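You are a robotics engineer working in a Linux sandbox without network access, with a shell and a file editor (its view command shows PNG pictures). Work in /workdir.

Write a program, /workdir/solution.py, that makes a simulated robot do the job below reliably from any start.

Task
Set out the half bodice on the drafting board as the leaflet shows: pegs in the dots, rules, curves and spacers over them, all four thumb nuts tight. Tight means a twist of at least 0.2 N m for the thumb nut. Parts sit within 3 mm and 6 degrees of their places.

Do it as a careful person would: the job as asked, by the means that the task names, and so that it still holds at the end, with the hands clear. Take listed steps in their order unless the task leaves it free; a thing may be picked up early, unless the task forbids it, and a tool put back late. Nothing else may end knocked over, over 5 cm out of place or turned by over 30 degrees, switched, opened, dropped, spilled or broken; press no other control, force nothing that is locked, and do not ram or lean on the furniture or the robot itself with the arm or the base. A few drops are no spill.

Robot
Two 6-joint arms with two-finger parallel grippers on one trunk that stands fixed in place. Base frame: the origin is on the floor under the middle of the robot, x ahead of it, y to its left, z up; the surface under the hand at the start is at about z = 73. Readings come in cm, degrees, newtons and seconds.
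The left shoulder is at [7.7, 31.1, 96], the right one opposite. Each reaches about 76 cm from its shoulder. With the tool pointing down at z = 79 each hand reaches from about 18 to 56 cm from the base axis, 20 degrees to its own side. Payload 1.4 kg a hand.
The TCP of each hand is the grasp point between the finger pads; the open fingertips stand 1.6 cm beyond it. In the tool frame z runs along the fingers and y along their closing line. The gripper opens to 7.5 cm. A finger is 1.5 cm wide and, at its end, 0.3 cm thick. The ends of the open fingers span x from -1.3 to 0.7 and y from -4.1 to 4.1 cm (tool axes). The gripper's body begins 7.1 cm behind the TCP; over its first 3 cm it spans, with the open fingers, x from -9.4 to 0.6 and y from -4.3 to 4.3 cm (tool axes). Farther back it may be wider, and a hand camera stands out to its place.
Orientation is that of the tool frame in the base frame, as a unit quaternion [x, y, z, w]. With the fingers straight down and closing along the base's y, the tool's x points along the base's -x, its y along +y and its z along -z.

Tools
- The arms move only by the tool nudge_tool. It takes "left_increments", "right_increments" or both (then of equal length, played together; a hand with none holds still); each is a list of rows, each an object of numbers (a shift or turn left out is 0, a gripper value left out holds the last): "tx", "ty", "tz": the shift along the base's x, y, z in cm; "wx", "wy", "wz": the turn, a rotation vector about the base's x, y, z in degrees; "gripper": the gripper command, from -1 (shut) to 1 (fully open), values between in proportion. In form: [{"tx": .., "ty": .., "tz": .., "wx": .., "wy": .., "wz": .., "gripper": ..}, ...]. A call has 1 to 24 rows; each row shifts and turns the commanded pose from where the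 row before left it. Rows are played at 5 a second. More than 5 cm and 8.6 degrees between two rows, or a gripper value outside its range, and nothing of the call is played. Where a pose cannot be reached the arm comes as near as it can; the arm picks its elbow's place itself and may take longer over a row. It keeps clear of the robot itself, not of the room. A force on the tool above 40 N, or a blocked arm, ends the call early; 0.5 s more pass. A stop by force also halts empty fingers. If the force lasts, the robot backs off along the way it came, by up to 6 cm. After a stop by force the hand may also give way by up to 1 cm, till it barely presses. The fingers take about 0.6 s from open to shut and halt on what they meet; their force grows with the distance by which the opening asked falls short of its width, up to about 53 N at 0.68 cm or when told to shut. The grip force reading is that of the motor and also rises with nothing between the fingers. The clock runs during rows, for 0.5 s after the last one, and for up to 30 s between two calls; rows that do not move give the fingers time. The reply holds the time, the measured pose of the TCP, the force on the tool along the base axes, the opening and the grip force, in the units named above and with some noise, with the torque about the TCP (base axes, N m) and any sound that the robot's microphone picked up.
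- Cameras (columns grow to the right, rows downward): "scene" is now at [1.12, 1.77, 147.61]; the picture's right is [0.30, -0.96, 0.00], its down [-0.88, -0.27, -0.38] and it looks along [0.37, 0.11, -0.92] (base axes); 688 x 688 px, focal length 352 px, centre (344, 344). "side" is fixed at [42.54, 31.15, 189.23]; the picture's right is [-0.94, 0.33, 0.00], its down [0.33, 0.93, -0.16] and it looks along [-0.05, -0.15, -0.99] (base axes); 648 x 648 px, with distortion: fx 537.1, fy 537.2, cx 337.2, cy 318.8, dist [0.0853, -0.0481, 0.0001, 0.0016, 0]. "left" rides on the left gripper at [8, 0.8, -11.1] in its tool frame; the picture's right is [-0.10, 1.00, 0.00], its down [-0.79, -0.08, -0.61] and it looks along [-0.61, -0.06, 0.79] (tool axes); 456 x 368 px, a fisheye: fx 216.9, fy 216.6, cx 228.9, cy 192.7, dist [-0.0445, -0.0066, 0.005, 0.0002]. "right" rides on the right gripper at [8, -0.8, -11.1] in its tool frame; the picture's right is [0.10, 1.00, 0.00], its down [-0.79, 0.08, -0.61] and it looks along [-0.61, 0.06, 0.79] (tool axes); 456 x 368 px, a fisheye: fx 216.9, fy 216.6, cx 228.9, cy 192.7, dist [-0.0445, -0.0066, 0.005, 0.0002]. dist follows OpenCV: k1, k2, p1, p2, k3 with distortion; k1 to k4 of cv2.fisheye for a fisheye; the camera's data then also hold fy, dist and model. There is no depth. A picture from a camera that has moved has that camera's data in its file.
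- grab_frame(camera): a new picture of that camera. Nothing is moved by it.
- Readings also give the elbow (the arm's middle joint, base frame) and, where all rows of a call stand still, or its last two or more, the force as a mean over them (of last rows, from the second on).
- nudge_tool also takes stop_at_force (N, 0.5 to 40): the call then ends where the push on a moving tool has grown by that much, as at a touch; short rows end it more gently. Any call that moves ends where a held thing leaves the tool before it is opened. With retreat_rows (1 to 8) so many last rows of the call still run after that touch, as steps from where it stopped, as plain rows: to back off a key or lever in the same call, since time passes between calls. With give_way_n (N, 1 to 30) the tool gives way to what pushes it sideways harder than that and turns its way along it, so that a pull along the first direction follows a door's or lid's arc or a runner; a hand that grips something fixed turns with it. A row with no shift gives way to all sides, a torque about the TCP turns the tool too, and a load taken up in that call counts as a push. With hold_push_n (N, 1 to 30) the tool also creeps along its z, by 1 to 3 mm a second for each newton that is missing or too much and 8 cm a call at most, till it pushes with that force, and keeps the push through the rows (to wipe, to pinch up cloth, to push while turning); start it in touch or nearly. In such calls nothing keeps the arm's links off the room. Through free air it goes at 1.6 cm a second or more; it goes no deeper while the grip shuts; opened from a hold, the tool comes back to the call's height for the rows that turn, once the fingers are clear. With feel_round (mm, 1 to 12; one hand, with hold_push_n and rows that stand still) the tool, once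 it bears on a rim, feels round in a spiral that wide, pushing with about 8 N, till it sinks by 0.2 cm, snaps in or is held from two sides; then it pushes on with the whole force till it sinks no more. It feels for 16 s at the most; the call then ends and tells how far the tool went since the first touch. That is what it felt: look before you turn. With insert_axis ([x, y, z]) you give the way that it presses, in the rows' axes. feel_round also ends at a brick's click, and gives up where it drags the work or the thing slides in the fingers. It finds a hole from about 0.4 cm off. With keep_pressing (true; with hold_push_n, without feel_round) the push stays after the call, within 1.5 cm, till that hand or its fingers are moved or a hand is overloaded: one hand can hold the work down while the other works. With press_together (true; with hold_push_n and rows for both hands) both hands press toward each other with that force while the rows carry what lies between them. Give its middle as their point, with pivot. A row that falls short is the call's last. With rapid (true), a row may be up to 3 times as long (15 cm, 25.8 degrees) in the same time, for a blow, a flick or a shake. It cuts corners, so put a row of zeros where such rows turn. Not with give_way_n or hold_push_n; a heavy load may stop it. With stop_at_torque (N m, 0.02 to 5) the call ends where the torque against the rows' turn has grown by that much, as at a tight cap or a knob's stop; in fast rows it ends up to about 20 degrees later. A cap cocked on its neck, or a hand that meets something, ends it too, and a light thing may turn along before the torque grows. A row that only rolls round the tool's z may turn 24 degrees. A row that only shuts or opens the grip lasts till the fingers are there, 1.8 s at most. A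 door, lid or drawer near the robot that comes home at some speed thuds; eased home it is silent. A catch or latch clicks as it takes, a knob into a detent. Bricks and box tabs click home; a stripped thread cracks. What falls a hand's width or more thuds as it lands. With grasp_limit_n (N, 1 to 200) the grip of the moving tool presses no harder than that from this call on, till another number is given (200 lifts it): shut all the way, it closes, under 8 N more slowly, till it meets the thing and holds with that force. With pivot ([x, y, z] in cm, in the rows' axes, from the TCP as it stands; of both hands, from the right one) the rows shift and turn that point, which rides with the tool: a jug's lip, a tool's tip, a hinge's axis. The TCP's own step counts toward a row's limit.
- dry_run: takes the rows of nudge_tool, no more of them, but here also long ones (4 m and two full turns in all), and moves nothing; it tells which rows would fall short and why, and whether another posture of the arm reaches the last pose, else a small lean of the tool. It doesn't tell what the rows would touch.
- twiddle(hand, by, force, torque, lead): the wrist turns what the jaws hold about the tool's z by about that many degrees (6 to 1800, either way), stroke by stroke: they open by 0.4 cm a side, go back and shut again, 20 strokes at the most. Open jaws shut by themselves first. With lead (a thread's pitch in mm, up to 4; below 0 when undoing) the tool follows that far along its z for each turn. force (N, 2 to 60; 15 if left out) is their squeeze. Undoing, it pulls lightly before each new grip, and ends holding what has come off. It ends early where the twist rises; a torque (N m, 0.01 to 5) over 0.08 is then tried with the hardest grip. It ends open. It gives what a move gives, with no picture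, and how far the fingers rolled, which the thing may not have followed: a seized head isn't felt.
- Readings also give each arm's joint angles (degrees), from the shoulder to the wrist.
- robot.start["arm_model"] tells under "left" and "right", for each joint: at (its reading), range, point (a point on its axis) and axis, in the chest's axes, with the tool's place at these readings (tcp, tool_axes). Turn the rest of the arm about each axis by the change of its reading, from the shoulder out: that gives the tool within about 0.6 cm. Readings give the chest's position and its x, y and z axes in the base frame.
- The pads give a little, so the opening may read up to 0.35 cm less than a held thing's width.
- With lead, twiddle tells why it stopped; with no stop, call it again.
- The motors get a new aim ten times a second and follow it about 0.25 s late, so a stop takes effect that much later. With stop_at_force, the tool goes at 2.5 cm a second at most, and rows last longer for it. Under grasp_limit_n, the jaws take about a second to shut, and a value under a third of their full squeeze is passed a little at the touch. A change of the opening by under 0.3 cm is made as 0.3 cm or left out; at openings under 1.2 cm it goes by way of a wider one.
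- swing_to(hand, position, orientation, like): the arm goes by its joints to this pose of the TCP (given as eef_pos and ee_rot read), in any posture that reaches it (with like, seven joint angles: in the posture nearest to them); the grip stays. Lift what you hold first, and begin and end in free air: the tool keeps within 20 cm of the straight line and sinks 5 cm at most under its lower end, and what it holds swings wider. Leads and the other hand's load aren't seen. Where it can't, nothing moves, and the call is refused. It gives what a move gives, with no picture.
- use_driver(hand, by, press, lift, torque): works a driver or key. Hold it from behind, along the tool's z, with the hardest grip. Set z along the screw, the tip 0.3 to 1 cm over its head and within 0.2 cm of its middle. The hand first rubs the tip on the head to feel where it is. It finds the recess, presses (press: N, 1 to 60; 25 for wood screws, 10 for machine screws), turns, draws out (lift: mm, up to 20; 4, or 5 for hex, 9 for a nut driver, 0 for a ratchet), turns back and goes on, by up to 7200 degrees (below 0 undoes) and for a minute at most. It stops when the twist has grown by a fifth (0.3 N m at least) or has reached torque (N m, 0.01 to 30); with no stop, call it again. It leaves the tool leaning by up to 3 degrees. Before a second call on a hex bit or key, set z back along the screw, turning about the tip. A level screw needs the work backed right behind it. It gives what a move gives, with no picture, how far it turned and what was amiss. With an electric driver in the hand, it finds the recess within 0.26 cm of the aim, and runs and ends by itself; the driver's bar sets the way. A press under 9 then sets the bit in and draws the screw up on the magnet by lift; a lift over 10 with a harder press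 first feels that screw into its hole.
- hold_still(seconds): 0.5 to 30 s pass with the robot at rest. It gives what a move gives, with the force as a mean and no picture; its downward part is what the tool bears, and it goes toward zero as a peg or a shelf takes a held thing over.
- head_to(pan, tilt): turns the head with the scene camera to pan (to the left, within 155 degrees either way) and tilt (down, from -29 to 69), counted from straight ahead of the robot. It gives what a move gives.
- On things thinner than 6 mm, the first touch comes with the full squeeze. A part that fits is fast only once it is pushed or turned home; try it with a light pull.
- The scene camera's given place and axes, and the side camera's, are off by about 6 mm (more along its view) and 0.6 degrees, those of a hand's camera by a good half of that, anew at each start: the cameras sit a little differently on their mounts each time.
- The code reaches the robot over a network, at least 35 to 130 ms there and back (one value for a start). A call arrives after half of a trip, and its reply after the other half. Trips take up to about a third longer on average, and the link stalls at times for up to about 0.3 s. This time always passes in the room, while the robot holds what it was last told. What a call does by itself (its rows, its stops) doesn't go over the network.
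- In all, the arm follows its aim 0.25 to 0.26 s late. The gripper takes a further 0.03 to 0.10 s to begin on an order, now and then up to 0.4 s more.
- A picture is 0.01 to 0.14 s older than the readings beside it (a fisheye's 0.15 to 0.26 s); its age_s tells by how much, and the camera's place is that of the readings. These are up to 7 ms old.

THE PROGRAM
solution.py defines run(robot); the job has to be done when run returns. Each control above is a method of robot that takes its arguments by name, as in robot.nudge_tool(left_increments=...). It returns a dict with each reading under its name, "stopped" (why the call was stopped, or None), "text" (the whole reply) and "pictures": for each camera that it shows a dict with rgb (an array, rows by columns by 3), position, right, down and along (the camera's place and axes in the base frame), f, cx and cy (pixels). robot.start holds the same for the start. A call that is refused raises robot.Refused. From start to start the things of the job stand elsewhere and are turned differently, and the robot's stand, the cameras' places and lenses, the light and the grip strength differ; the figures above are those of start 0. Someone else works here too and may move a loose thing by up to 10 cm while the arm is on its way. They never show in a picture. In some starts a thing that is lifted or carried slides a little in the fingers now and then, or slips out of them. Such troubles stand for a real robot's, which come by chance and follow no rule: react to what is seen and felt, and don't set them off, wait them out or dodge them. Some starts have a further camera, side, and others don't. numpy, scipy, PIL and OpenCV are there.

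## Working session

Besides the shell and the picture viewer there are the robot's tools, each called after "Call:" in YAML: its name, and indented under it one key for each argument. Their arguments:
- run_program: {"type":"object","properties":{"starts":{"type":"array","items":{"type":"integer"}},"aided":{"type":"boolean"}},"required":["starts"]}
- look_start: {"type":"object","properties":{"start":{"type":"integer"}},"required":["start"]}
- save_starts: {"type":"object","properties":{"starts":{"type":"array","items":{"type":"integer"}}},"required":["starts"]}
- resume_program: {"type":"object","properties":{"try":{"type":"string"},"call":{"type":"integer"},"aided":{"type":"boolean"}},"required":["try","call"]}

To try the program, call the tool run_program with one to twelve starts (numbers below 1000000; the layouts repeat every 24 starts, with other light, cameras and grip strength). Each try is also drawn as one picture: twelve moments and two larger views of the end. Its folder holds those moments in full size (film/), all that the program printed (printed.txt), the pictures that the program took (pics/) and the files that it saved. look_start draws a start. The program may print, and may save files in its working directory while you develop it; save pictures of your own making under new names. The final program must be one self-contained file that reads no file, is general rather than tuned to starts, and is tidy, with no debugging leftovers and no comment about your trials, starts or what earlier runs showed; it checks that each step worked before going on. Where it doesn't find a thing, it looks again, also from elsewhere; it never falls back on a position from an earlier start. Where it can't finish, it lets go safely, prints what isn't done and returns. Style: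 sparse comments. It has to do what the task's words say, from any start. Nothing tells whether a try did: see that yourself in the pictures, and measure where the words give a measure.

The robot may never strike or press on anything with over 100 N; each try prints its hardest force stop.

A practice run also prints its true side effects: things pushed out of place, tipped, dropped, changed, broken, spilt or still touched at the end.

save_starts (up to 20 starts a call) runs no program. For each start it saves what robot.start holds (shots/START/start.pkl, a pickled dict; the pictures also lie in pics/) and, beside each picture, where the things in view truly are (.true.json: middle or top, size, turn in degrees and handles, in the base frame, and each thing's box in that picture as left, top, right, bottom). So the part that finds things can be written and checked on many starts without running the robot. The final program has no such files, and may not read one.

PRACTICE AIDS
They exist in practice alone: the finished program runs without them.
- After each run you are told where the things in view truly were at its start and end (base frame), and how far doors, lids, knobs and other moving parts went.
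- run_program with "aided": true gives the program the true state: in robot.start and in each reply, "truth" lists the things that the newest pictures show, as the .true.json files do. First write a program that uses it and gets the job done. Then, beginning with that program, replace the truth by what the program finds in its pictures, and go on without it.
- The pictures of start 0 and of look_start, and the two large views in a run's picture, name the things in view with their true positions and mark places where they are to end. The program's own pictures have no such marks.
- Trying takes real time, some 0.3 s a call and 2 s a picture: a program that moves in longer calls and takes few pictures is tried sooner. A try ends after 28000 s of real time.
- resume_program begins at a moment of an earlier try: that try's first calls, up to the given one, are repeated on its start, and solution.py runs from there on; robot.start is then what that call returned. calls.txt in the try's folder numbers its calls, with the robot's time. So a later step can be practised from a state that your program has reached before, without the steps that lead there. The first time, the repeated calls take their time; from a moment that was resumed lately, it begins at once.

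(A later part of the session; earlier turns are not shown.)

View /tmp/m1.png

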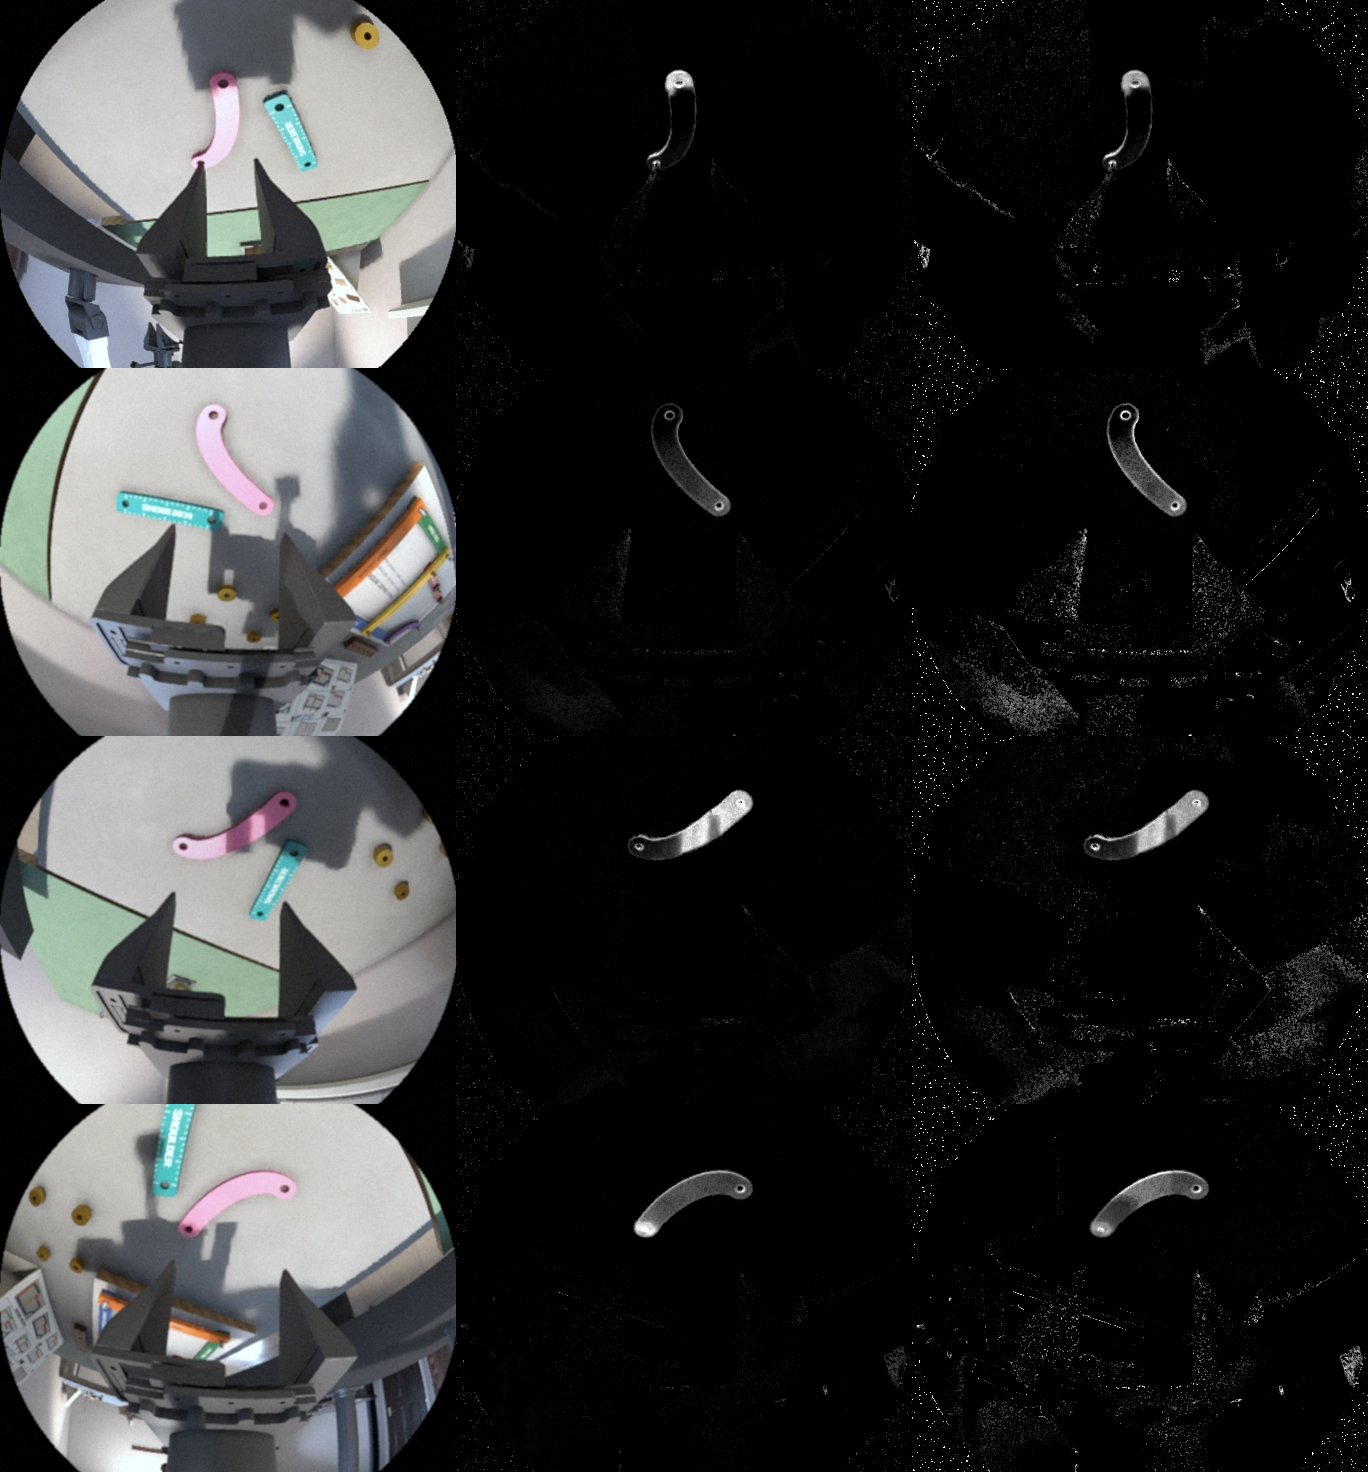

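```bash
cd /workdir; cat src/g_plan.py src/j_job.py
```

```text
# ---------------------------------------------------------------- choosing grips

TILTS = rad([-20, -10, 0, 10, 20, 28, 35, 42, 48, 51, 54])
NUT_HOLD, STAND_OFF = 0.55, 6.0
# The leans in which a round thing may be let go, and what each costs.
LANDINGS = {PEG: {0: 0, 180: 0, 90: 10}, SPACER: {0: 0, 180: 0, 20: 1, 160: 1, 40: 4, 140: 4},
            NUT: {0: 0, 10: 1, 20: 4, 90: 10, 100: 13}}


def hand_over(tilt):
    """The tool's pose with the fingertips on the ground and the pads around the origin."""
    R = pointing(0, tilt)
    middle = R @ (np.interp(deg(tilt), (-22, 0, 45), (TIP_BACK, 0, TIP_FRONT)), 0, TIP_Z)
    lowest = min((R @ (x, 0, TIP_Z))[2] for x in (TIP_FRONT, TIP_BACK))
    return pose(R, (-middle[0], 0, -lowest))


def grips(shape):
    """Tool poses in the part's frame, and what each costs."""
    hands = np.array([hand_over(tilt) for tilt in TILTS])
    costs = (deg(TILTS) / 22) ** 2 + 1.0 * (TILTS < 0) + 0.5 * np.maximum(deg(TILTS) - 48, 0)
    if shape is PEG:
        return np.vstack([lift(RACK_TOP - PEG_IN_RACK) @ hands, lift(TOP - TABLE + 0.2) @ hands]), np.r_[costs, costs + 8]
    if shape.round:
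        short = np.array([0.2, 0.4])
        return np.vstack([hands, shift(vec(-short, 0, 0)) @ hands[-1]]), np.r_[costs, costs[-1] + 15 * short]
    off_centre = norm(shape.spine, axis=1)
    bend = np.abs(np.gradient(np.unwrap(shape.headings))) / 0.5
    by_hole = norm(shape.spine[:, None] - shape.holes, axis=2).min(1)
    k = np.flatnonzero((off_centre < 7) & (bend < 0.25) & (by_hole > 0.9))[::2]
    ways = [0] if shape.reversible else [0, np.pi]
    spots = np.concatenate([flat(*shape.spine[k].T, shape.headings[k] + way) for way in ways])
    spot_costs = np.tile((off_centre[k] / 3) ** 2 + 5 * bend[k] + 0.5 * (by_hole[k] < 2), len(ways))
    return (spots[:, None] @ hands).reshape(-1, 4, 4), (spot_costs[:, None] + costs).ravel()


def turns(shape):
    """The turns that leave the part looking the same."""
    return flat(0, 0, 0, rad(np.arange(0, 360, 10 if shape.round else 180 if shape.reversible else 360)))


def gape(shape):
    return shape.width + (1.6 if shape is PEG else 1.0)


def pose_costs(arm, relief, T, opening):
    """What it costs to come straight down to each of the poses T."""
    shape, T = T.shape[:-2], T.reshape(-1, 4, 4)
    costs = np.full(len(T), np.inf)
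    k = np.flatnonzero(slack(arm.solve(T, 0)) > -8)
    if len(k):
        q = arm.solve(T[k], 2)
        high = lift(np.maximum(CARRY + 1.6 - T[k, 2, 3], 2)) @ T[k]
        over = arm.solve(high, 2)
        room, straight = np.minimum(slack(q), slack(over)), np.maximum(56 - deg(np.minimum(q, over)[:, 2]), 0) / 8
        k, q, room, straight = (a[room > 0] for a in (k, q, room, straight))
    if len(k):
        costs[k] = relief.crowding(T[k], opening) + 3 / (1 + room / 3) + straight + 0.3 * q[:, 5] ** 2 + 2 * q[:, 4] ** 2
    return costs.reshape(shape)


def grip_costs(arm, relief, shape, places, G, opening):
    """For each place of the part and each grip: the cost, and the part's pose turned to suit."""
    turned = places[..., None, :, :] @ turns(shape)
    costs = pose_costs(arm, relief, turned[..., None, :, :] @ G, opening)
    return costs.min(-2), np.take_along_axis(turned, costs.argmin(-2)[..., None, None], -3)


def round_nut(seat, yaw, grip, height=NUT_HOLD):
    """The tool's pose round a nut that stands at that height over its seat."""
    return flat(*seat[:3, 3], yaw) @ lift(height) @ grip


def turning_room(arm, relief, seat, grip):
    """The longest row of yaws, clockwise, through which the hand can turn a nut."""
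    x, y = seat[:2, 3] - arm.foot[:2]
    yaws = np.arctan2(y, x) + rad(np.arange(100, -101, -5))
    T = round_nut(seat, yaws, grip)
    free = np.isfinite(relief.crowding(T, gape(NUT))) & (off_plate(apply(T, BODY)) > 1.3)
    free &= np.minimum(slack(arm.solve(T)), slack(arm.solve(lift(2) @ T))) > 4
    return max((row[good] for row, good in zip(*(np.split(a, np.flatnonzero(~free)) for a in (yaws, free)))), key=len)


def put_costs(arm, relief, shape, goal, G):
    """The same for the goal. A rule may lean on its pins so that the hand clears the plate; a nut needs room to turn.

    A face-down part goes to the other hand first, and leaning fingers hold it out best.
    """
    if shape.face_down:
        return np.interp(deg(tilt_of(G)), (-20, 10, 35, 48), (0, 7, 3, -4)), np.tile(goal, (len(G), 1, 1))
    if shape is NUT:
        costs, ends = np.full(len(G), np.inf), np.tile(goal, (len(G), 1, 1))
        for j, grip in enumerate(G):
            yaws = turning_room(arm, relief, goal, grip)
            if len(yaws) > 6:
                k = np.arange(len(yaws) - 6)
                turned = flat(*goal[:3, 3], yaws[k])
                each = pose_costs(arm, relief, turned @ grip, gape(NUT)) + 0.3 * np.abs(k - max(len(yaws) // 2 - 6, 0))
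                costs[j], ends[j] = each.min() + 40 / len(yaws), turned[each.argmin()]
        return costs + (deg(tilt_of(G)) / 8) ** 2, ends
    leans = np.zeros(1) if shape.round else np.array([0, -4, 4, -7, 7])
    first, axis = shape.holes[0], unit(shape.holes[-1] - shape.holes[0])
    goals = goal @ shift(first) @ pose(rot(np.outer(rad(leans), axis))) @ shift(-first)
    costs, ends = grip_costs(arm, relief, shape, goals, G, shape.width + 0.7)
    costs += (leans[:, None] / 4) ** 2 + (deg(tilt_of(G)) / 22) ** 2
    return costs.min(0), ends[costs.argmin(0), np.arange(len(G))]


class Leg:
    """One move of a part: the arm, the tool's pose in the part's frame, the part's pose at both ends.

    It seats the part, lays it down for a new grip ("relay"), drags it with a fingertip to where it can be gripped,
    or passes it to the other hand to bring its face up ("turn").
    """

    def __init__(self, kind, cost, arm, grip, start, end):
        self.kind, self.cost, self.arm, self.grip, self.start, self.end = kind, cost, arm, grip, start, end


def resting_places(board, relief, shape, room=0.0):
    """Bare spots of the board where a part can be laid down for a new grip."""
    yaws = [0] if shape.round else rad(np.arange(0, 180 if shape.reversible else 360, 22.5))
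    x, y, yaw = grid(np.arange(-15, 20, 2.5), np.arange(-6, 10, 2.5), yaws).T
    places = board @ flat(x, y, 0, yaw)
    X = apply(places, np.vstack([shape.outline[::2], shape.holes, ring(0, room, 12)[0]]))
    dots = norm(places[:, None, :3, 3] - apply(board, list(DOTS.values())), axis=2).min(1)
    return places[(relief.depth(X, 3) < 0.1) & (dots > shape.round * (room + 1.5))]


def side_costs(arm, relief, shape, T):
    """The costs of tool poses round a thing that lies askew, and how far each has to be raised off the ground."""
    rise = np.maximum(relief.depth(apply(T, finger_points(gape(shape), FINGER[:1])), 0), 0)
    usable = (np.abs(T[..., 2, 1]) < 0.05) & (np.abs(deg(tilt_of(T)) - 5) < 48) & (rise < 0.45)
    costs = np.full(rise.shape, np.inf)
    costs[usable] = pose_costs(arm, relief, (lift(rise) @ T)[usable], gape(shape))
    return costs + ((deg(tilt_of(T)) - 5) / 30) ** 2, rise


def rightings(arms, relief, board, thing):
    """Ways to turn a round thing about the jaws' closing line and lay it down: upright, or ready for a second turn."""
    shape = thing.shape
    offset, pitch = grid((-1.1, 0, 1.1) if shape is PEG else (0,), rad(np.arange(0, 360, 6))).T
    hands = lift(offset) @ shift(shape.middle) @ pose(pointing(0, pitch)) @ shift(-PAD[0])
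    starts = thing.pose @ turns(shape)
    spots = resting_places(board, relief, shape, 2.0)
    spots = (spots[::len(spots) // 24 + 1, None] @ turns(shape)[::2]).reshape(-1, 4, 4)
    steep = shift(shape.middle) @ pose(pointing(0, rad(-42))) @ shift(-PAD[0])
    for lean, penalty in LANDINGS[shape].items() if len(spots) else ():
        ends = spots @ tipped(shape, rad(lean))
        if penalty >= 10:
            penalty += np.min([side_costs(arm, relief, shape, ends @ steep)[0] for arm in arms], 0).clip(max=30)
        for arm in arms:
            picks, rise = side_costs(arm, relief, shape, starts[:, None] @ hands)
            for j in np.flatnonzero(np.isfinite(picks).any(0)):
                i = picks[:, j].argmin()
                grip = inv(starts[i]) @ lift(rise[i, j]) @ starts[i] @ hands[j]
                for flip in flat(0, 0, 0, np.array([0, np.pi]) if lean % 180 else [0]):
                    puts, clear = side_costs(arm, relief, shape, ends @ flip @ grip)
                    k = np.argmin(puts + penalty)
                    cost = picks[i, j] + (puts + penalty)[k] + 2 * abs(offset[j]) + 3 * rise[i, j]
                    yield Leg("relay", cost, arm, grip, starts[i], lift(clear[k]) @ ends[k] @ flip)


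def meeting(giver, taker, relief, board):
    """Where to hold a part out, and the grip with which the other hand takes it from behind. Both for its reverse."""
    shape, held = giver.load[0].shape.reverse, giver.load[1] @ TO_REVERSE

    def cramping(X):
        return 3 * np.maximum(4 - np.minimum(off_plate(X), -relief.depth(X, 3)), 0)

    def strain(arm, T):
        return np.maximum(20 - slack(arm.solve(T, 1)), 0) ** 2 / 20 + cramping(apply(T, BODY))

    G, own = grips(shape)
    G, own = (turns(shape)[:, None] @ G).reshape(-1, 4, 4), np.tile(own, len(turns(shape)))
    k = promising(np.where(norm(apply(held @ G, PAD)[:, 0] - PAD, axis=1) > 3.6, own, np.inf), G, 60)
    places = resting_places(board, relief, shape)
    onward = grip_costs(taker, relief, shape, places[::len(places) // 150 + 1], G[k], gape(shape))[0].min(0, initial=40)
    x, y, z, yaw, pitch, spin = np.random.default_rng(0).uniform(
        (28, -12, 86, -0.9, -0.7, -np.pi), (48, 12, 105, 0.9, 0.7, np.pi), (50000, 6)).T
    parts = flat(x, y, z, yaw) @ pose(about(0, pitch - taker.side * np.pi / 2) @ about(2, spin))
    parts = parts[np.argsort(-slack(giver.solve(parts @ inv(held), 0)))[:2500]]
    costs = (0.3 * parts[:, 2, 3] + cramping(apply(parts, shape.outline)))[:, None] + 0.5 * (own[k] + onward)
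    for gap in (0, STAND_OFF):
        costs += strain(giver, parts @ lift(-gap) @ inv(held))[:, None] + strain(taker, parts[:, None] @ lift(gap) @ G[k])
    i, j = np.unravel_index(costs.argmin(), costs.shape)
    note("meeting", costs[i, j], own[k[j]], onward[j], deg(tilt_of(G[k[j]])), parts[i, :3, 3], deg(giver.solve(parts[i] @ inv(held))).round(), deg(taker.solve(parts[i] @ G[k[j]])).round(), deg(taker.solve(parts[i] @ lift(STAND_OFF) @ G[k[j]])).round())  #D
    return parts[i], G[k[j]]


def plan(arms, relief, board, thing, goal):
    """The first leg of the cheapest way to bring a thing to goal, directly or by way of the board."""
    shape, tumbled = thing.shape, askew(thing.pose)
    if tumbled and shape.round:
        for legs in (rightings(arms, relief, board, thing), drags(arms, relief, thing)):
            best = min(legs, key=lambda leg: leg.cost, default=None)
            if best is not None and np.isfinite(best.cost):
                return best
        return None
    G, own = grips(shape)
    G = lift(0.15 * tumbled) @ G
    picks = {arm: grip_costs(arm, relief, shape, thing.pose, G, gape(shape)) for arm in arms}
    puts = {arm: put_costs(arm, relief, shape, goal, G) for arm in arms}
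    legs = []
    for arm in arms:
        costs = own + picks[arm][0] + puts[arm][0] + 40 * tumbled
        k = costs.argmin()
        legs.append(Leg("turn" if shape.face_down else "seat", costs[k], arm, G[k], picks[arm][1][k], puts[arm][1][k]))
    if shape is not PEG and min(leg.cost for leg in legs) > 8:
        places = resting_places(board, relief, shape)
        onward = np.full(len(places), 60.0)
        for arm in arms:
            costs = own + puts[arm][0]
            k = promising(costs, G)
            if len(k) and len(places):
                onward = np.minimum(onward, (costs[k] + grip_costs(arm, relief, shape, places, G[k], gape(shape))[0]).min(1))
        keep = np.argsort(onward + 0.1 * norm(places[:, :3, 3] - board[:3, 3], axis=1))[:200]
        for arm in arms:
            costs = own + picks[arm][0]
            k = promising(costs, G)
            if len(k) and len(keep):
                there, ends = grip_costs(arm, relief, shape, places[keep], G[k], gape(shape))
                total = 5 + costs[k] + there + onward[keep, None]
                i, j = np.unravel_index(total.argmin(), total.shape)
                legs.append(Leg("relay", total[i, j], arm, G[k[j]], picks[arm][1][k[j]], ends[i, j]))
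    best, ease = min(legs, key=lambda leg: leg.cost), min((own + picks[arm][0]).min() for arm in arms)
    if shape is not PEG and (np.isinf(best.cost) or ease > 9 and shape is not NUT):
        drag = min(drags(arms, relief, thing), key=lambda leg: leg.cost, default=best)
        if drag.cost < ease + 3 or np.isinf(best.cost):
            best, drag.cost = drag, drag.cost + 20
    return best if np.isfinite(best.cost) else None


def drags(arms, relief, thing):
    """Ways to drag a thing over free ground, with the shut fingers' lowest corner on its top."""
    shape, start = thing.shape, thing.pose
    heights = apply(start, shape.hull)[:, 2]
    top = apply(start, shape.middle if shape.round else shape.spine[norm(shape.spine, axis=1).argmin()] + shape.height * UP)
    level = flat(*top[:2], heights.min(), 0) if shape.round else start
    top[2] = heights.max() if shape.round else top[2]
    ways = np.concatenate([ring(0, length, 16)[0] for length in (3, 6, 9)])
    swept = apply(shift(np.linspace(0.2, 1, 9)[:, None, None] * ways) @ level, shape.outline[::2])
    ways = ways[relief.depth(swept, 1).max(0) < 0.1]
    if not len(ways):
        return
    G, own = grips(shape)
    k = np.argsort(own)[:40]
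    ends = shift(ways) @ level
    onward = np.min([own[k] + grip_costs(arm, relief, shape, ends, G[k], gape(shape))[0] for arm in arms], (0, 2))
    best = np.argsort(onward + 0.1 * norm(ways, axis=1))[:12]
    ways, onward = ways[best], onward[best]
    yaw, lean, spin = rad(grid(np.arange(-90, 91, 15), (15, 25, 35, 43, 50, 56), np.arange(-75, 76, 25))).T
    for arm in arms:
        R = pointing(np.arctan2(*(top - arm.foot)[1::-1]) + yaw, lean) @ about(2, spin)
        corners = apply(pose(R), finger_points(0, FINGER[:1]))
        weights = np.exp(-20 * corners[..., 2:])
        T = pose(R, top - (weights * corners).sum(1) / weights.sum(1))
        costs = pose_costs(arm, relief, T, 0) + (deg(lean) / 50) ** 2
        k = np.argsort(costs)[:30]
        on_the_way = pose_costs(arm, relief, shift(np.array([0.3, 0.65, 1])[:, None, None, None] * ways[:, None]) @ T[k], 0)
        total = (costs[k] + on_the_way.mean(0)) / 2 + onward[:, None]
        i, j = np.unravel_index(total.argmin(), total.shape)
        yield Leg("drag", total[i, j], arm, inv(start) @ T[k[j]], start, shift(ways[i]) @ start)


def promising(costs, G, most=8):
    """The cheapest few grips, no two of them much alike."""
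    chosen = []
    for k in np.argsort(costs)[:np.isfinite(costs).sum()]:
        if len(chosen) < most and all(norm(D[:3, 3]) / 2 + norm(D[:3, :3]) * 2.5 > 1 for D in G[chosen] - G[k]):
            chosen.append(k)
    return np.array(chosen, int)


# ---------------------------------------------------------------- the job

class Job(Hands):
    def choose(self, place):
        """The thing that is easiest to bring to a place, and the first leg of its way."""
        options = [(plan(self.arms, self.relief(thing), self.board, thing, self.board @ place.pose), thing)
                   for thing in self.loose(place.shape) if thing.pose is not None]
        rated = [(leg.cost + 6 * self.doubts(place.shape, thing.pose) + 40 * askew(thing.pose), leg, thing)
                 for leg, thing in options if leg is not None]
        return min(rated, key=lambda option: option[0])[1:] if rated else (None, None)

    def bring(self, place):
        """Take one leg toward filling a place. Gives the arm that filled it, if one did."""
        leg, thing = self.choose(place)
        if leg is None:
            self.hunt(place.shape)
            leg, thing = self.choose(place)
        if leg is None:
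            raise Trouble(f"nothing for {place.name} is in sight and in reach")
        if not thing.face_known:
            thing.face_known = True
            self.look_round(thing.shape, thing.pose)
            return None
        arm = leg.arm
        note("PLAN", place.name, arm.hand, leg.kind, leg.cost, "tilt", deg(tilt_of(leg.start @ leg.grip)), deg(tilt_of(leg.end @ leg.grip)), deg(lean_of(leg.start)), deg(lean_of(leg.end)), deg(arm.solve(leg.start @ leg.grip)).round(), deg(arm.solve(leg.end @ leg.grip)).round())  #D
        start = self.approach(leg, thing)
        if start is None:
            return None
        if leg.kind == "drag":
            return self.drag(leg, thing, start)
        self.take(leg, thing, start)
        if leg.kind == "turn":
            return self.turn_over(arm)
        if leg.kind == "relay":
            return self.lay_down(arm, leg.end)
        try:
            self.seat(leg, thing, place)
        except Trouble:
            if holding(arm, thing.shape) or apart(arm.tool @ arm.load[1], leg.end) > 0.6:
                raise
        thing.place, thing.pose, arm.load = place, self.board @ place.pose, None
        return arm

    def set_out(self, place):
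        """Fill one place. After any trouble the hands are freed and the table is looked over anew."""
        upset = False
        for _ in range(16):
            checkpoint(self)  #D
            try:
                if upset:
                    self.clear_hands()
                while self.mishaps:
                    upset |= not self.look_round(*self.mishaps.pop())
                if upset:
                    self.take_stock()
                    upset = False
                arm = None if any(thing.place is place for thing in self.things) else self.bring(place)
                for thing in self.things:
                    if thing.place is place:
                        return self.confirm(self.run_down(thing) if place.shape is NUT else arm, thing)
            except (Trouble, self.robot.Refused) as trouble:
                note("TROUBLE", trouble)  #D
                print(f"Trying again for {place.name}: {trouble}.")
                upset = True
        raise Trouble(f"{place.name} could not be set")

    def withdraw(self):
        for _ in range(3):
            try:
                self.clear_hands()
                return self.park_all()
            except (Trouble, self.robot.Refused) as trouble:
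                print(f"Trying again to withdraw: {trouble}.")


def run(robot):
    job, to_do = Job(robot), list(STEPS)
    try:
        job.survey()
        job.take_stock()
        while to_do:
            job.set_out(to_do[0])
            to_do.pop(0)
        print("The half bodice is set out and its nuts are tight.")
    except Exception as trouble:
        print(f"Gave up: {trouble}. Not done: {', '.join(place.name for place in to_do)}.")
    job.withdraw()
```

```bash
cd /workdir; cat src/i_hands.py
```

```text
# ---------------------------------------------------------------- taking and putting

SLIDES = [(0.4, 0), (-0.4, 0), (0.8, 0), (-0.8, 0), (0, 3), (0, -3), (0, 6), (0, -6)]
PECKS = vec((0, 0, 1, -1, 0, 0, 2, -2), (0, 0, 0, 0, 0.8, -0.8, 0, 0), 0) * 0.12


def gripped(grip, start, tool):
    """A part's pose in the tool's frame once the jaws have squared it up between them."""
    off = shift(-PAD[0]) @ inv(start @ grip) @ tool @ shift(PAD[0])
    kept = pose(about(1, rotvec(off[:3, :3])[1]), off[:3, 3] * (1, 0, 1))
    return inv(grip @ shift(PAD[0]) @ kept @ shift(-PAD[0]))


def turned_like(shape, T, model):
    """T, turned as near to model as the part's symmetry allows."""
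    if shape.round and not askew(T):
        return flat(*T[:3, 3], yaw_of(model))
    turned = T @ turns(shape)
    return turned[norm((turned - model)[:, :3, :3], axis=(1, 2)).argmin()]


def underside(shape, T):
    return apply(T, shape.hull)[:, 2].min()


def holding(arm, shape):
    return abs(arm.opening - shape.width + 0.12) < 0.35


class Hands(Stock):
    def approach(self, leg, thing):
        """Bring the fingertips just over a thing, by sight. Gives its pose; None if it lies otherwise than planned."""
        arm, shape = leg.arm, thing.shape
        opening = 0 if leg.kind == "drag" else gape(shape)
        tips = lowest_corner(leg.start @ leg.grip, opening)
        depth = apply(leg.start, shape.hull)[:, 2].max() - tips
        self.travel(arm, lift(max(CARRY - tips, depth + 2.5)) @ leg.start @ leg.grip, opening)
        arm.hold()
        self.sight(arm, thing, True)
        for attempt in range(5):
            start = turned_like(shape, thing.pose, leg.start)
            if (apart(start, leg.start) > 1.5 or norm(rotvec((inv(start) @ leg.start)[:3, :3])) > rad(10)
                    or slack(arm.solve(start @ leg.grip)) < -2):
                self.rise(arm)
                return None
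            T = lift(depth + 0.8) @ start @ leg.grip
            if attempt == 4 or attempt and norm((apply(T, PAD) - apply(arm.tool, PAD))[:, :2]) < 0.25:
                return start
            if attempt:
                arm.line(lift(2) @ T, rest=0)
            arm.line(T, rest=3)
            if not self.relief(thing).screens(start @ leg.grip):
                self.sight(arm, thing, False)

    @staticmethod
    def come_down(arm, T):
        """Land at T from above; the joints' friction is taken up better each time."""
        for attempt in range(3):
            if attempt:
                arm.line(lift(1.8) @ T, rest=0)
            arm.line(T, speed=1.3, rest=3)
            note("land", (apply(arm.tool, PAD) - apply(T, PAD))[0] * 10)  #D
            if norm((apply(arm.tool, PAD) - apply(T, PAD))[0, :2]) < 0.25:
                return

    def take(self, leg, thing, start):
        """Grip a thing, with the fingertips down on what it stands on, and lift it."""
        arm, shape = leg.arm, thing.shape
        T = start @ leg.grip
        ground = lowest_corner(T, gape(shape))
        grounded = self.relief(thing).depth(apply(T, finger_points(gape(shape), FINGER[:1])), 0) > -0.12
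        self.come_down(arm, arm.raised(T, 0.45 * grounded, PAD))
        over = arm.touch(ground) if grounded else 0
        if over > 0.6:
            self.lose(thing, start)
            raise Trouble(f"the fingers came down on something beside the {thing.name}")
        arm.hold(5, opening=0)
        note("grip", thing.name, "over", over, "off", (apply(arm.tool, PAD) - apply(T, PAD))[0] * 10, "width", arm.opening)  #D
        if not holding(arm, shape):
            self.lose(thing, start)
            raise Trouble(f"the fingers did not close on the {thing.name}")
        settled = lift((grounded and over > -0.6) * (ground - lowest_corner(arm.tool, arm.opening))) @ arm.tool
        arm.gripped = gripped(leg.grip, start, settled)
        arm.load, arm.origin = (thing, arm.gripped), settled @ arm.gripped
        thing.lifted = True
        if shape is PEG:
            arm.line(lift(2.2) @ arm.tool, speed=0.7, rest=0, free=False)
        self.rise(arm)

    def drag(self, leg, thing, start):
        arm, way = leg.arm, (leg.end - leg.start)[:3, 3]
        T = start @ leg.grip
        self.come_down(arm, arm.raised(T, 0.45, PAD))
        arm.touch(lowest_corner(T, 0))
        note("drag", way, (arm.tool - T)[:3, 3] * 10)  #D
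        arm.line(shift(way - 0.8 * UP) @ arm.tool, speed=0.6, rest=1, free=False)
        note("dragged", (arm.tool - T)[:3, 3] - way, arm.reply[arm.hand + "_ft_force"])  #D
        self.lose(thing, shift(way) @ start)
        self.rise(arm)

    def rise(self, arm):
        T = arm.tool
        lowest = apply(T, PAD)[0, 2] - 0.5 if arm.load is None else underside(arm.load[0].shape, T @ arm.load[1])
        if lowest < CARRY - 0.5:
            arm.line(lift(CARRY - lowest) @ T, rest=0)

    def let_go(self, arm, opening):
        arm.load = None
        arm.hold(4, opening=opening)
        self.rise(arm)

    @staticmethod
    def see_peg(arm):
        """Measure how far a held peg's tip hangs to one side. Brass behind it lengthens it, hence two pictures."""
        tool, (peg, held), slides = arm.tool, arm.load, []
        ahead = about(2, yaw_of(tool))[:, 0]
        for aside in (2, 0):
            arm.line(tool @ shift((0, aside * np.sign(tool[0, 1]), 0)), rest=3)
            picture = arm.look()
            slides.append(picture.peg_tip(arm.tool @ held, ahead))
        T, slide = arm.tool @ held, np.clip(min(slides), -1, 1)
        T = pose(rot(np.cross(ahead, UP) * slide / PEG_LENGTH) @ T[:3, :3], T[:3, 3] + slide * ahead)
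        note("held", picture, peg, T, 1.0, 0, "slide", slide * 10, "lean", deg(ahead @ T[:3, 2]), np.array(slides) * 10)  #D
        truth_note("peg")  #D
        arm.load = peg, inv(arm.tool) @ T
        return picture

    @staticmethod
    def see_load(arm, picture):
        """Measure how the load sits in the fingers; it may have slid or tipped between the pads."""
        thing, tool = arm.load[0], arm.tool
        shape = thing.shape
        frame = pose(about(2, yaw_of(tool)), apply(tool, PAD)[0])
        doubt = (rad(0.4), rad(1.2), 1e-4 if shape.round else rad(0.7), 0.2, 0.1, 0.04)

        def refit(start):
            return fit_part([picture], shape, start, frame, doubt, (3, 2, 1.5))

        expected, moved = tool @ arm.gripped, False
        T, share, count = refit(expected)
        if share <= 0.92:
            starts = [frame @ pose(about(1, rad(tip)), (slide, 0, 0)) @ inv(frame) @ expected for slide, tip in SLIDES]
            rival = max(map(refit, starts), key=lambda result: result[2])
            moved = (0.75 if shape.round else 0.9) * rival[2] - 3 > count
            if moved:
                unslid = refit(shift(frame[:3, 0] * (frame[:3, 0] @ (expected - rival[0])[:3, 3])) @ rival[0])
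                T, share, count = rival if rival[2] > unslid[2] + 4 else unslid
        note("held", picture, thing, T, share, count, [int(moved)], "moved", (inv(frame) @ T @ inv(expected) @ frame)[:3, 3] * 10, deg(rotvec((inv(frame) @ T @ inv(expected) @ frame)[:3, :3])))  #D
        if share > (0.36 if shape is SPACER else 0.45):
            arm.load = thing, inv(tool) @ T
            if moved:
                arm.gripped = arm.load[1]

    def check_load(self, arm):
        thing = arm.load[0]
        if not holding(arm, thing.shape):
            raise Trouble(f"the {thing.name} slipped out of the fingers")
        tumbled = thing.shape.round and askew(thing.pose)
        if thing.shape is PEG and not tumbled and (arm.tool @ arm.load[1])[2, 3] > TOP + 1.8:
            return self.see_peg(arm)
        picture = arm.look()
        if thing.shape is not PEG and not tumbled:
            self.see_load(arm, picture)
        return picture

    def inspect(self, arm, board):
        """From one picture: how the load sits in the fingers, and where the board is. board is where it was last seen."""
        thing, picture = arm.load[0], self.check_load(arm)
        hide_thing(picture, thing.shape, arm.tool @ arm.load[1])
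        self.hide_known(picture, thing)
        seen = self.see_board(picture)
        note("board", picture, None, seen, *picture.quality[:2], "moved", None if seen is None else apply(seen @ inv(self.board), arm.tool[:3, 3]) * 10 - arm.tool[:3, 3] * 10)  #D
        if seen is None and picture.shows(apply(self.board, LINES[0])).sum() > 80:
            raise Trouble("the board is not where it was")
        return board if seen is None else seen

    def carry_over(self, arm, T):
        self.travel(arm, lift(max(CARRY - underside(arm.load[0].shape, T), 3)) @ T @ inv(arm.load[1]))
        arm.hold()

    def lay_down(self, arm, end):
        thing = arm.load[0]
        self.carry_over(arm, end)
        self.check_load(arm)
        arm.line(lift(2.0 if thing.shape is PEG else 1.0) @ end @ inv(arm.load[1]))
        self.push_down(arm, end)
        if askew(thing.pose):
            self.lose(thing, end)
        else:
            thing.pose = levelled(arm.tool @ arm.load[1], end[2, 3])
        self.let_go(arm, gape(thing.shape))

    @staticmethod
    def reach_for(arm, shape, part, grip):
        """Close on a part that the other hand holds out, by sight. True if the fingers got it."""
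        for gap in (3.5, 2.2):
            arm.hold()
            picture, doubt = arm.look(), (0.05, 0.05, 0.05, 0.6, 0.6, 0.6)
            before = part  #D
            part, share, _ = fit_part([picture], shape, part, part, doubt, (10, 6, 4, 2.5, 1.5))
            note("offered", picture, Thing([n for n in PARTS if PARTS[n][0].hue == shape.hue][0], shape), part, share, _, (inv(before) @ part)[:3, 3] * 10, deg(rotvec((inv(before) @ part)[:3, :3])))  #D
            if share < least_share(shape):
                return False
            arm.line(part @ lift(gap) @ grip, rest=3)
        for attempt in range(3):
            if attempt:
                arm.line(part @ lift(3) @ grip, rest=0)
            arm.line(part @ grip, speed=1.0, rest=3)
            note("reach", (apply(inv(part) @ arm.tool, PAD) - apply(grip, PAD))[0] * 10)  #D
            if norm(apply(arm.tool, PAD) - apply(part @ grip, PAD)) < 0.3:
                break
        arm.hold(5, opening=0)
        note("taken", arm.opening, arm.reply[arm.hand + "_ft_force"])  #D
        return holding(arm, shape)

    def turn_over(self, giver):
        """Pass a part to the other hand, which takes it from behind and lays it down with the other face up."""
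        self.check_load(giver)
        thing, taker, held = giver.load[0], self.other(giver), giver.load[1] @ TO_REVERSE
        shape, opening = thing.shape.reverse, thing.shape.width + 2
        part, grip = meeting(giver, taker, self.relief(thing), self.board)
        self.travel(giver, part @ inv(held))
        giver.hold()
        part = giver.tool @ held
        self.swing(taker, part @ lift(STAND_OFF) @ grip, opening)
        if not self.reach_for(taker, shape, part, lift(-0.15) @ grip):
            taker.hold(4, opening=opening)
            taker.line(part @ lift(STAND_OFF) @ grip)
            giver.hold()
            raise Trouble(f"the {taker.hand} hand did not get the {thing.name}")
        thing.shape, thing.face_known, giver.load = shape, False, None
        taker.load, taker.gripped, taker.origin = (thing, inv(grip)), inv(grip), giver.origin
        giver.hold(4, opening=opening)
        giver.line(part @ lift(-STAND_OFF) @ inv(held), rest=0)
        self.set_aside(taker)

    def line_up(self, arm, board, entry, mouths):
        """Bring the load's holes right over the mouths, by sight. Gives the board's pose as last seen."""
        shape = arm.load[0].shape
        gap = 0.5 + 0.022 * norm(mouths[-1] - mouths[0])
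        for attempt in range(7):
            points, targets = apply(arm.load[1], shape.holes), apply(board, mouths)
            step, _, miss = arm.wrist_step(points, targets)
            over = (apply(arm.tool, points) - targets)[:, 2].min()
            note("aim", "step", deg(step), "miss", miss * 10, "over", over)  #D
            if not 0.5 * gap < over < gap + 0.7 or np.abs(step).max() > rad(1.5):
                hover = arm.raised(board @ entry @ inv(arm.load[1]), gap, points)
                if over < gap + 1.5:
                    arm.line(lift(2) @ hover, rest=0)
                arm.line(hover, rest=3)
            elif miss < 0.07 or attempt == 6:
                break
            else:
                arm.trim(points, targets, 0.04)
            board = self.inspect(arm, board)
        return board

    def seat(self, leg, thing, place):
        """Bring the held thing's holes onto the pins, or a peg's tip into its hole."""
        arm, shape = leg.arm, thing.shape
        end = inv(self.board) @ leg.end
        order = norm((apply(end, shape.holes)[:, None] - place.mouths)[..., :2], axis=2).argmin(1)
        mouths = place.mouths[order] - 0.05 * UP
        span = mouths[-1] - mouths[0]
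        entry = pose(rot(np.cross(span, UP) * span[2] / (span @ span + 1e-9)) @ end[:3, :3])
        entry[:3, 3] = (mouths - apply(entry, shape.holes))[[0, -1]].mean(0)
        self.carry_over(arm, leg.end)
        board = self.inspect(arm, self.board)
        for peck in PECKS @ about(2, yaw_of(leg.end @ leg.grip) - yaw_of(board)).T:
            board = self.line_up(arm, board, shift(peck) @ entry, mouths + peck)
            points, targets = apply(arm.load[1], shape.holes), apply(board, mouths)
            z = targets[:, 2].mean()
            depth = z - arm.dip(points.mean(0), z - 0.55)
            shallowest = (targets - apply(arm.tool, points))[:, 2].min()
            note("dip", depth, shallowest, arm.arc_misses(arm.q, points, targets).ravel() * 10, arm.reply[arm.hand + "_ft_force"])  #D
            if shape is NUT and depth > 0.07 and self.catch_thread(arm, board @ end, z):
                return board @ end
            if shape is not NUT and depth > 0.25 and self.push_home(arm, board @ end, z, shape.holes[place.studs[order]]):
                return board @ end
            arm.look(); note("MISSED", thing.name); truth_note(thing.name)  #D
            height = apply(arm.tool, points)[:, 2].mean()
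            if z - height < 0.55:
                higher = inv(arm.tool) @ lift(0.7 * np.clip(shallowest - 0.08, -0.4, 0.4)) @ arm.tool
                arm.gripped, arm.load = higher @ arm.gripped, (thing, higher @ arm.load[1])
            arm.line(lift(z + 3 - height) @ arm.tool, rest=2)
            board = self.inspect(arm, board)
        raise Trouble(f"the {thing.name} does not go on")

    def push_down(self, arm, goal):
        """Lower the load to goal in short steps. Gives how far over it the load stops."""
        held = arm.load[1]
        left = (arm.tool @ held)[2, 3] - goal[2, 3]
        for _ in range(8):
            arm.line(lift(max(left - 1.1, -0.5)) @ goal @ inv(held), speed=0.6, rest=1, free=False)
            before, left = left, (arm.tool @ held)[2, 3] - goal[2, 3]
            note("down", left, (inv(goal) @ arm.tool @ held)[:2, 3] * 10, deg(rotvec((inv(goal) @ arm.tool @ held)[:3, :3])), arm.reply[arm.hand + "_ft_force"])  #D
            if left > before - 0.15 or left < 0.05:
                break
        return left

    def push_home(self, arm, goal, z, on_studs):
        """Push the load down from the mouths at height z. A hole may catch on a stud's ledge and has to be rocked off it."""
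        if arm.load[0].shape is PEG:
            return self.push_down(arm, lift(0.2) @ goal) < 0.4 and apart(arm.tool @ arm.load[1], goal) < 0.5
        left, held = self.push_down(arm, goal), arm.load[1]
        for force in (4, 6, 7) if len(on_studs) and goal[2, 3] + left < z - 0.55 else ():
            arm.look(); truth_note(arm.load[0].name)  #D
            for point in apply(held, on_studs):
                arm.rock(point, force)
            note("rocked", force, (arm.tool @ held)[2, 3] - goal[2, 3], (inv(goal) @ arm.tool @ held)[:2, 3] * 10)  #D
            if apart(arm.tool @ held, goal) > 0.9:
                return False
            left = self.push_down(arm, goal)
            if left < 0.2:
                break
        return left < 0.3 and apart(arm.tool @ held, goal) < 0.5

    def catch_thread(self, arm, seat, stud_top):
        """Turn the held nut with a light push. True if it has sunk onto its stud."""
        held = arm.load[1]
        yaws = turning_room(arm, self.relief(arm.load[0]), seat, inv(held))
        height = stud_top - seat[2, 3]
        last = yaws[-1] if len(yaws) else nut_yaw(arm, seat) - 0.5
        wind(arm, seat, inv(held), last, (height - 0.5, height - 0.8), free=False)
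        sunk = stud_top - (arm.tool @ held)[2, 3]
        note("thread", sunk, (inv(seat) @ arm.tool @ held)[:2, 3] * 10, arm.reply[arm.hand + "_ft_force"], arm.reply[arm.hand + "_moment"])  #D
        return sunk > 0.25 and apart(arm.tool @ held, seat) < 0.5

    def confirm(self, arm, thing):
        """Let go, and look whether the thing lies in its place."""
        shape = thing.shape
        self.let_go(arm, shape.width + 0.8)
        for _ in range(2):
            arm.hold()
            picture = arm.look()
            fingers = picture.open.copy()
            self.hide_known(picture)
            board = self.see_board(picture)
            goal = (self.board if board is None else board) @ thing.place.pose
            picture.open = fingers
            doubt = (rad(1), rad(1), 1e-4 if shape.round else rad(1), 0.2, 0.2, 0.2)
            share = fit_part([picture], shape, goal, goal, doubt, (4, 2.5, 1.5), TOP)[1]
            T, _, count = fit_part([picture], shape, goal, goal, doubt, (4, 2.5, 1.5), TOP)  #D
            note("confirm", picture, thing, T, share, count, board is not None, (inv(goal) @ T)[:3, 3] * 10, deg(rotvec((inv(goal) @ T)[:3, :3])))  #D
            truth_note(thing.name)  #D
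            if share > (0.55 if shape is PEG else least_share(shape)) or thing.tight:
                return
            arm.line(lift(4) @ arm.tool)
        self.lose(thing, thing.pose)
        raise Trouble(f"the {thing.name} does not lie in its place")

    def run_down(self, thing):
        """Screw a nut down, stroke by stroke, and tighten it."""
        relief, seat, (G, own) = self.relief(thing), thing.pose, grips(NUT)
        options = [(arm, grip, turning_room(arm, relief, seat, grip), cost + 0.7 * arm.parked)
                   for arm in self.arms for grip, cost in zip(G, own)]
        arm, grip, yaws, _ = min(options, key=lambda option: option[3] + 80 / (len(option[2]) + 0.01))
        if len(yaws) < 5:
            raise Trouble("there is no room to turn the nut")
        yaws = yaws[thing.spared:max(len(yaws) - thing.spared, thing.spared + 4)]
        note("strokes", arm.hand, deg(tilt_of(grip)), deg(yaws[0] - yaws[-1]), deg(arm.solve(round_nut(seat, yaws[[0, -1]], grip))).round().tolist())  #D
        if apart(arm.tool @ inv(grip), seat) > 0.5 or abs(arm.tool[2, 2] - grip[2, 2]) > 0.01 or not holding(arm, NUT):
            self.clear_hands()
            self.travel(arm, round_nut(seat, yaws[0], grip, 4.5), gape(NUT) + 1.2)
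            arm.line(round_nut(seat, yaws[0], grip), speed=1.0)
        snug, begun = False, thing.turned
        while thing.turned < begun + rad(3000):
            back = dict(rapid=True, rest=2, free=thing.turned < rad(500), regrip=gape(NUT) + 0.5)
            if not any(wind(arm, seat, grip, yaws[0], **back) for _ in range(2)):
                thing.spared += 2
                raise Trouble("the hand could not swing round the nut")
            note("back", (arm.tool @ inv(grip))[:3, 3] - seat[:3, 3], arm.opening)  #D
            if not holding(arm, NUT):
                self.confirm(arm, thing)
                raise Trouble("the fingers missed the nut")
            if snug and tighten(arm, seat, grip):
                thing.tight = True
                return arm
            brisk = thing.turned + yaws[0] - yaws[-1] < rad(1850)
            snug = not wind(arm, seat, grip, yaws[-1], rapid=brisk, rest=0, free=False, stop_at_torque=0.25)
            thing.turned += yaws[0] - nut_yaw(arm, seat)
            note("cw", deg(thing.turned), (arm.tool @ inv(grip))[:3, 3] - seat[:3, 3], arm.opening, arm.reply[arm.hand + "_ft_force"], arm.reply[arm.hand + "_moment"])  #D
        raise Trouble("the nut does not get tight")

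    def set_aside(self, arm):
        """Lay the load on the bare board, or else back where it came from."""
        thing, held = arm.load
        self.rise(arm)
        self.follow_board(self.scene())
        relief = self.relief(thing)
        places = resting_places(self.board, relief, thing.shape)
        costs, ends = grip_costs(arm, relief, thing.shape, places, inv(held)[None], gape(thing.shape))
        self.lay_down(arm, ends[costs.argmin(), 0] if np.isfinite(costs).any() else arm.origin)

    def clear_hands(self):
        for arm in self.arms:
            if arm.load is not None and holding(arm, arm.load[0].shape):
                self.set_aside(arm)
            elif not arm.parked:
                if arm.load is not None:
                    self.lose(arm.load[0], arm.tool @ arm.load[1])
                self.let_go(arm, arm.opening + 1 if arm.opening > 0.4 else 0)


def nut_yaw(arm, seat):
    x, y = seat[:2, 3] - arm.foot[:2]
    return np.arctan2(y, x) + wrap(yaw_of(arm.tool) + np.pi - np.arctan2(y, x))


def wind(arm, seat, grip, yaw, heights=(NUT_HOLD, NUT_HOLD), rapid=False, rest=1, **options):
    """Swing the hand round a stud."""
    start = nut_yaw(arm, seat)
    n = int(abs(deg(yaw - start)) / (14 if rapid else 7.5)) + 2
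    t = (np.arange(1, n + 1) / n + eased(n)) / 2 if rapid else np.linspace(0.04, 1, n)
    path = round_nut(seat, start + t * (yaw - start), grip, np.interp(t, (0, 1), heights))
    return arm.follow(arm.solve(path), rest, rapid=rapid, **options)


def tighten(arm, seat, grip):
    """Turn on in small steps till the wrist feels twice the twist that is asked for, on top of its own friction."""
    start, twists = nut_yaw(arm, seat), []
    for step in rad(np.arange(2, 30, 2)):
        arm.follow([arm.solve(round_nut(seat, start - step, grip))], free=False)
        twists.append(arm.reply[arm.hand + "_moment"][2])
        if min(twists[-2:]) > 0.5 and len(twists) > 1:
            break
    note("tighten", twists)  #D
    return max(twists) > 0.42
```

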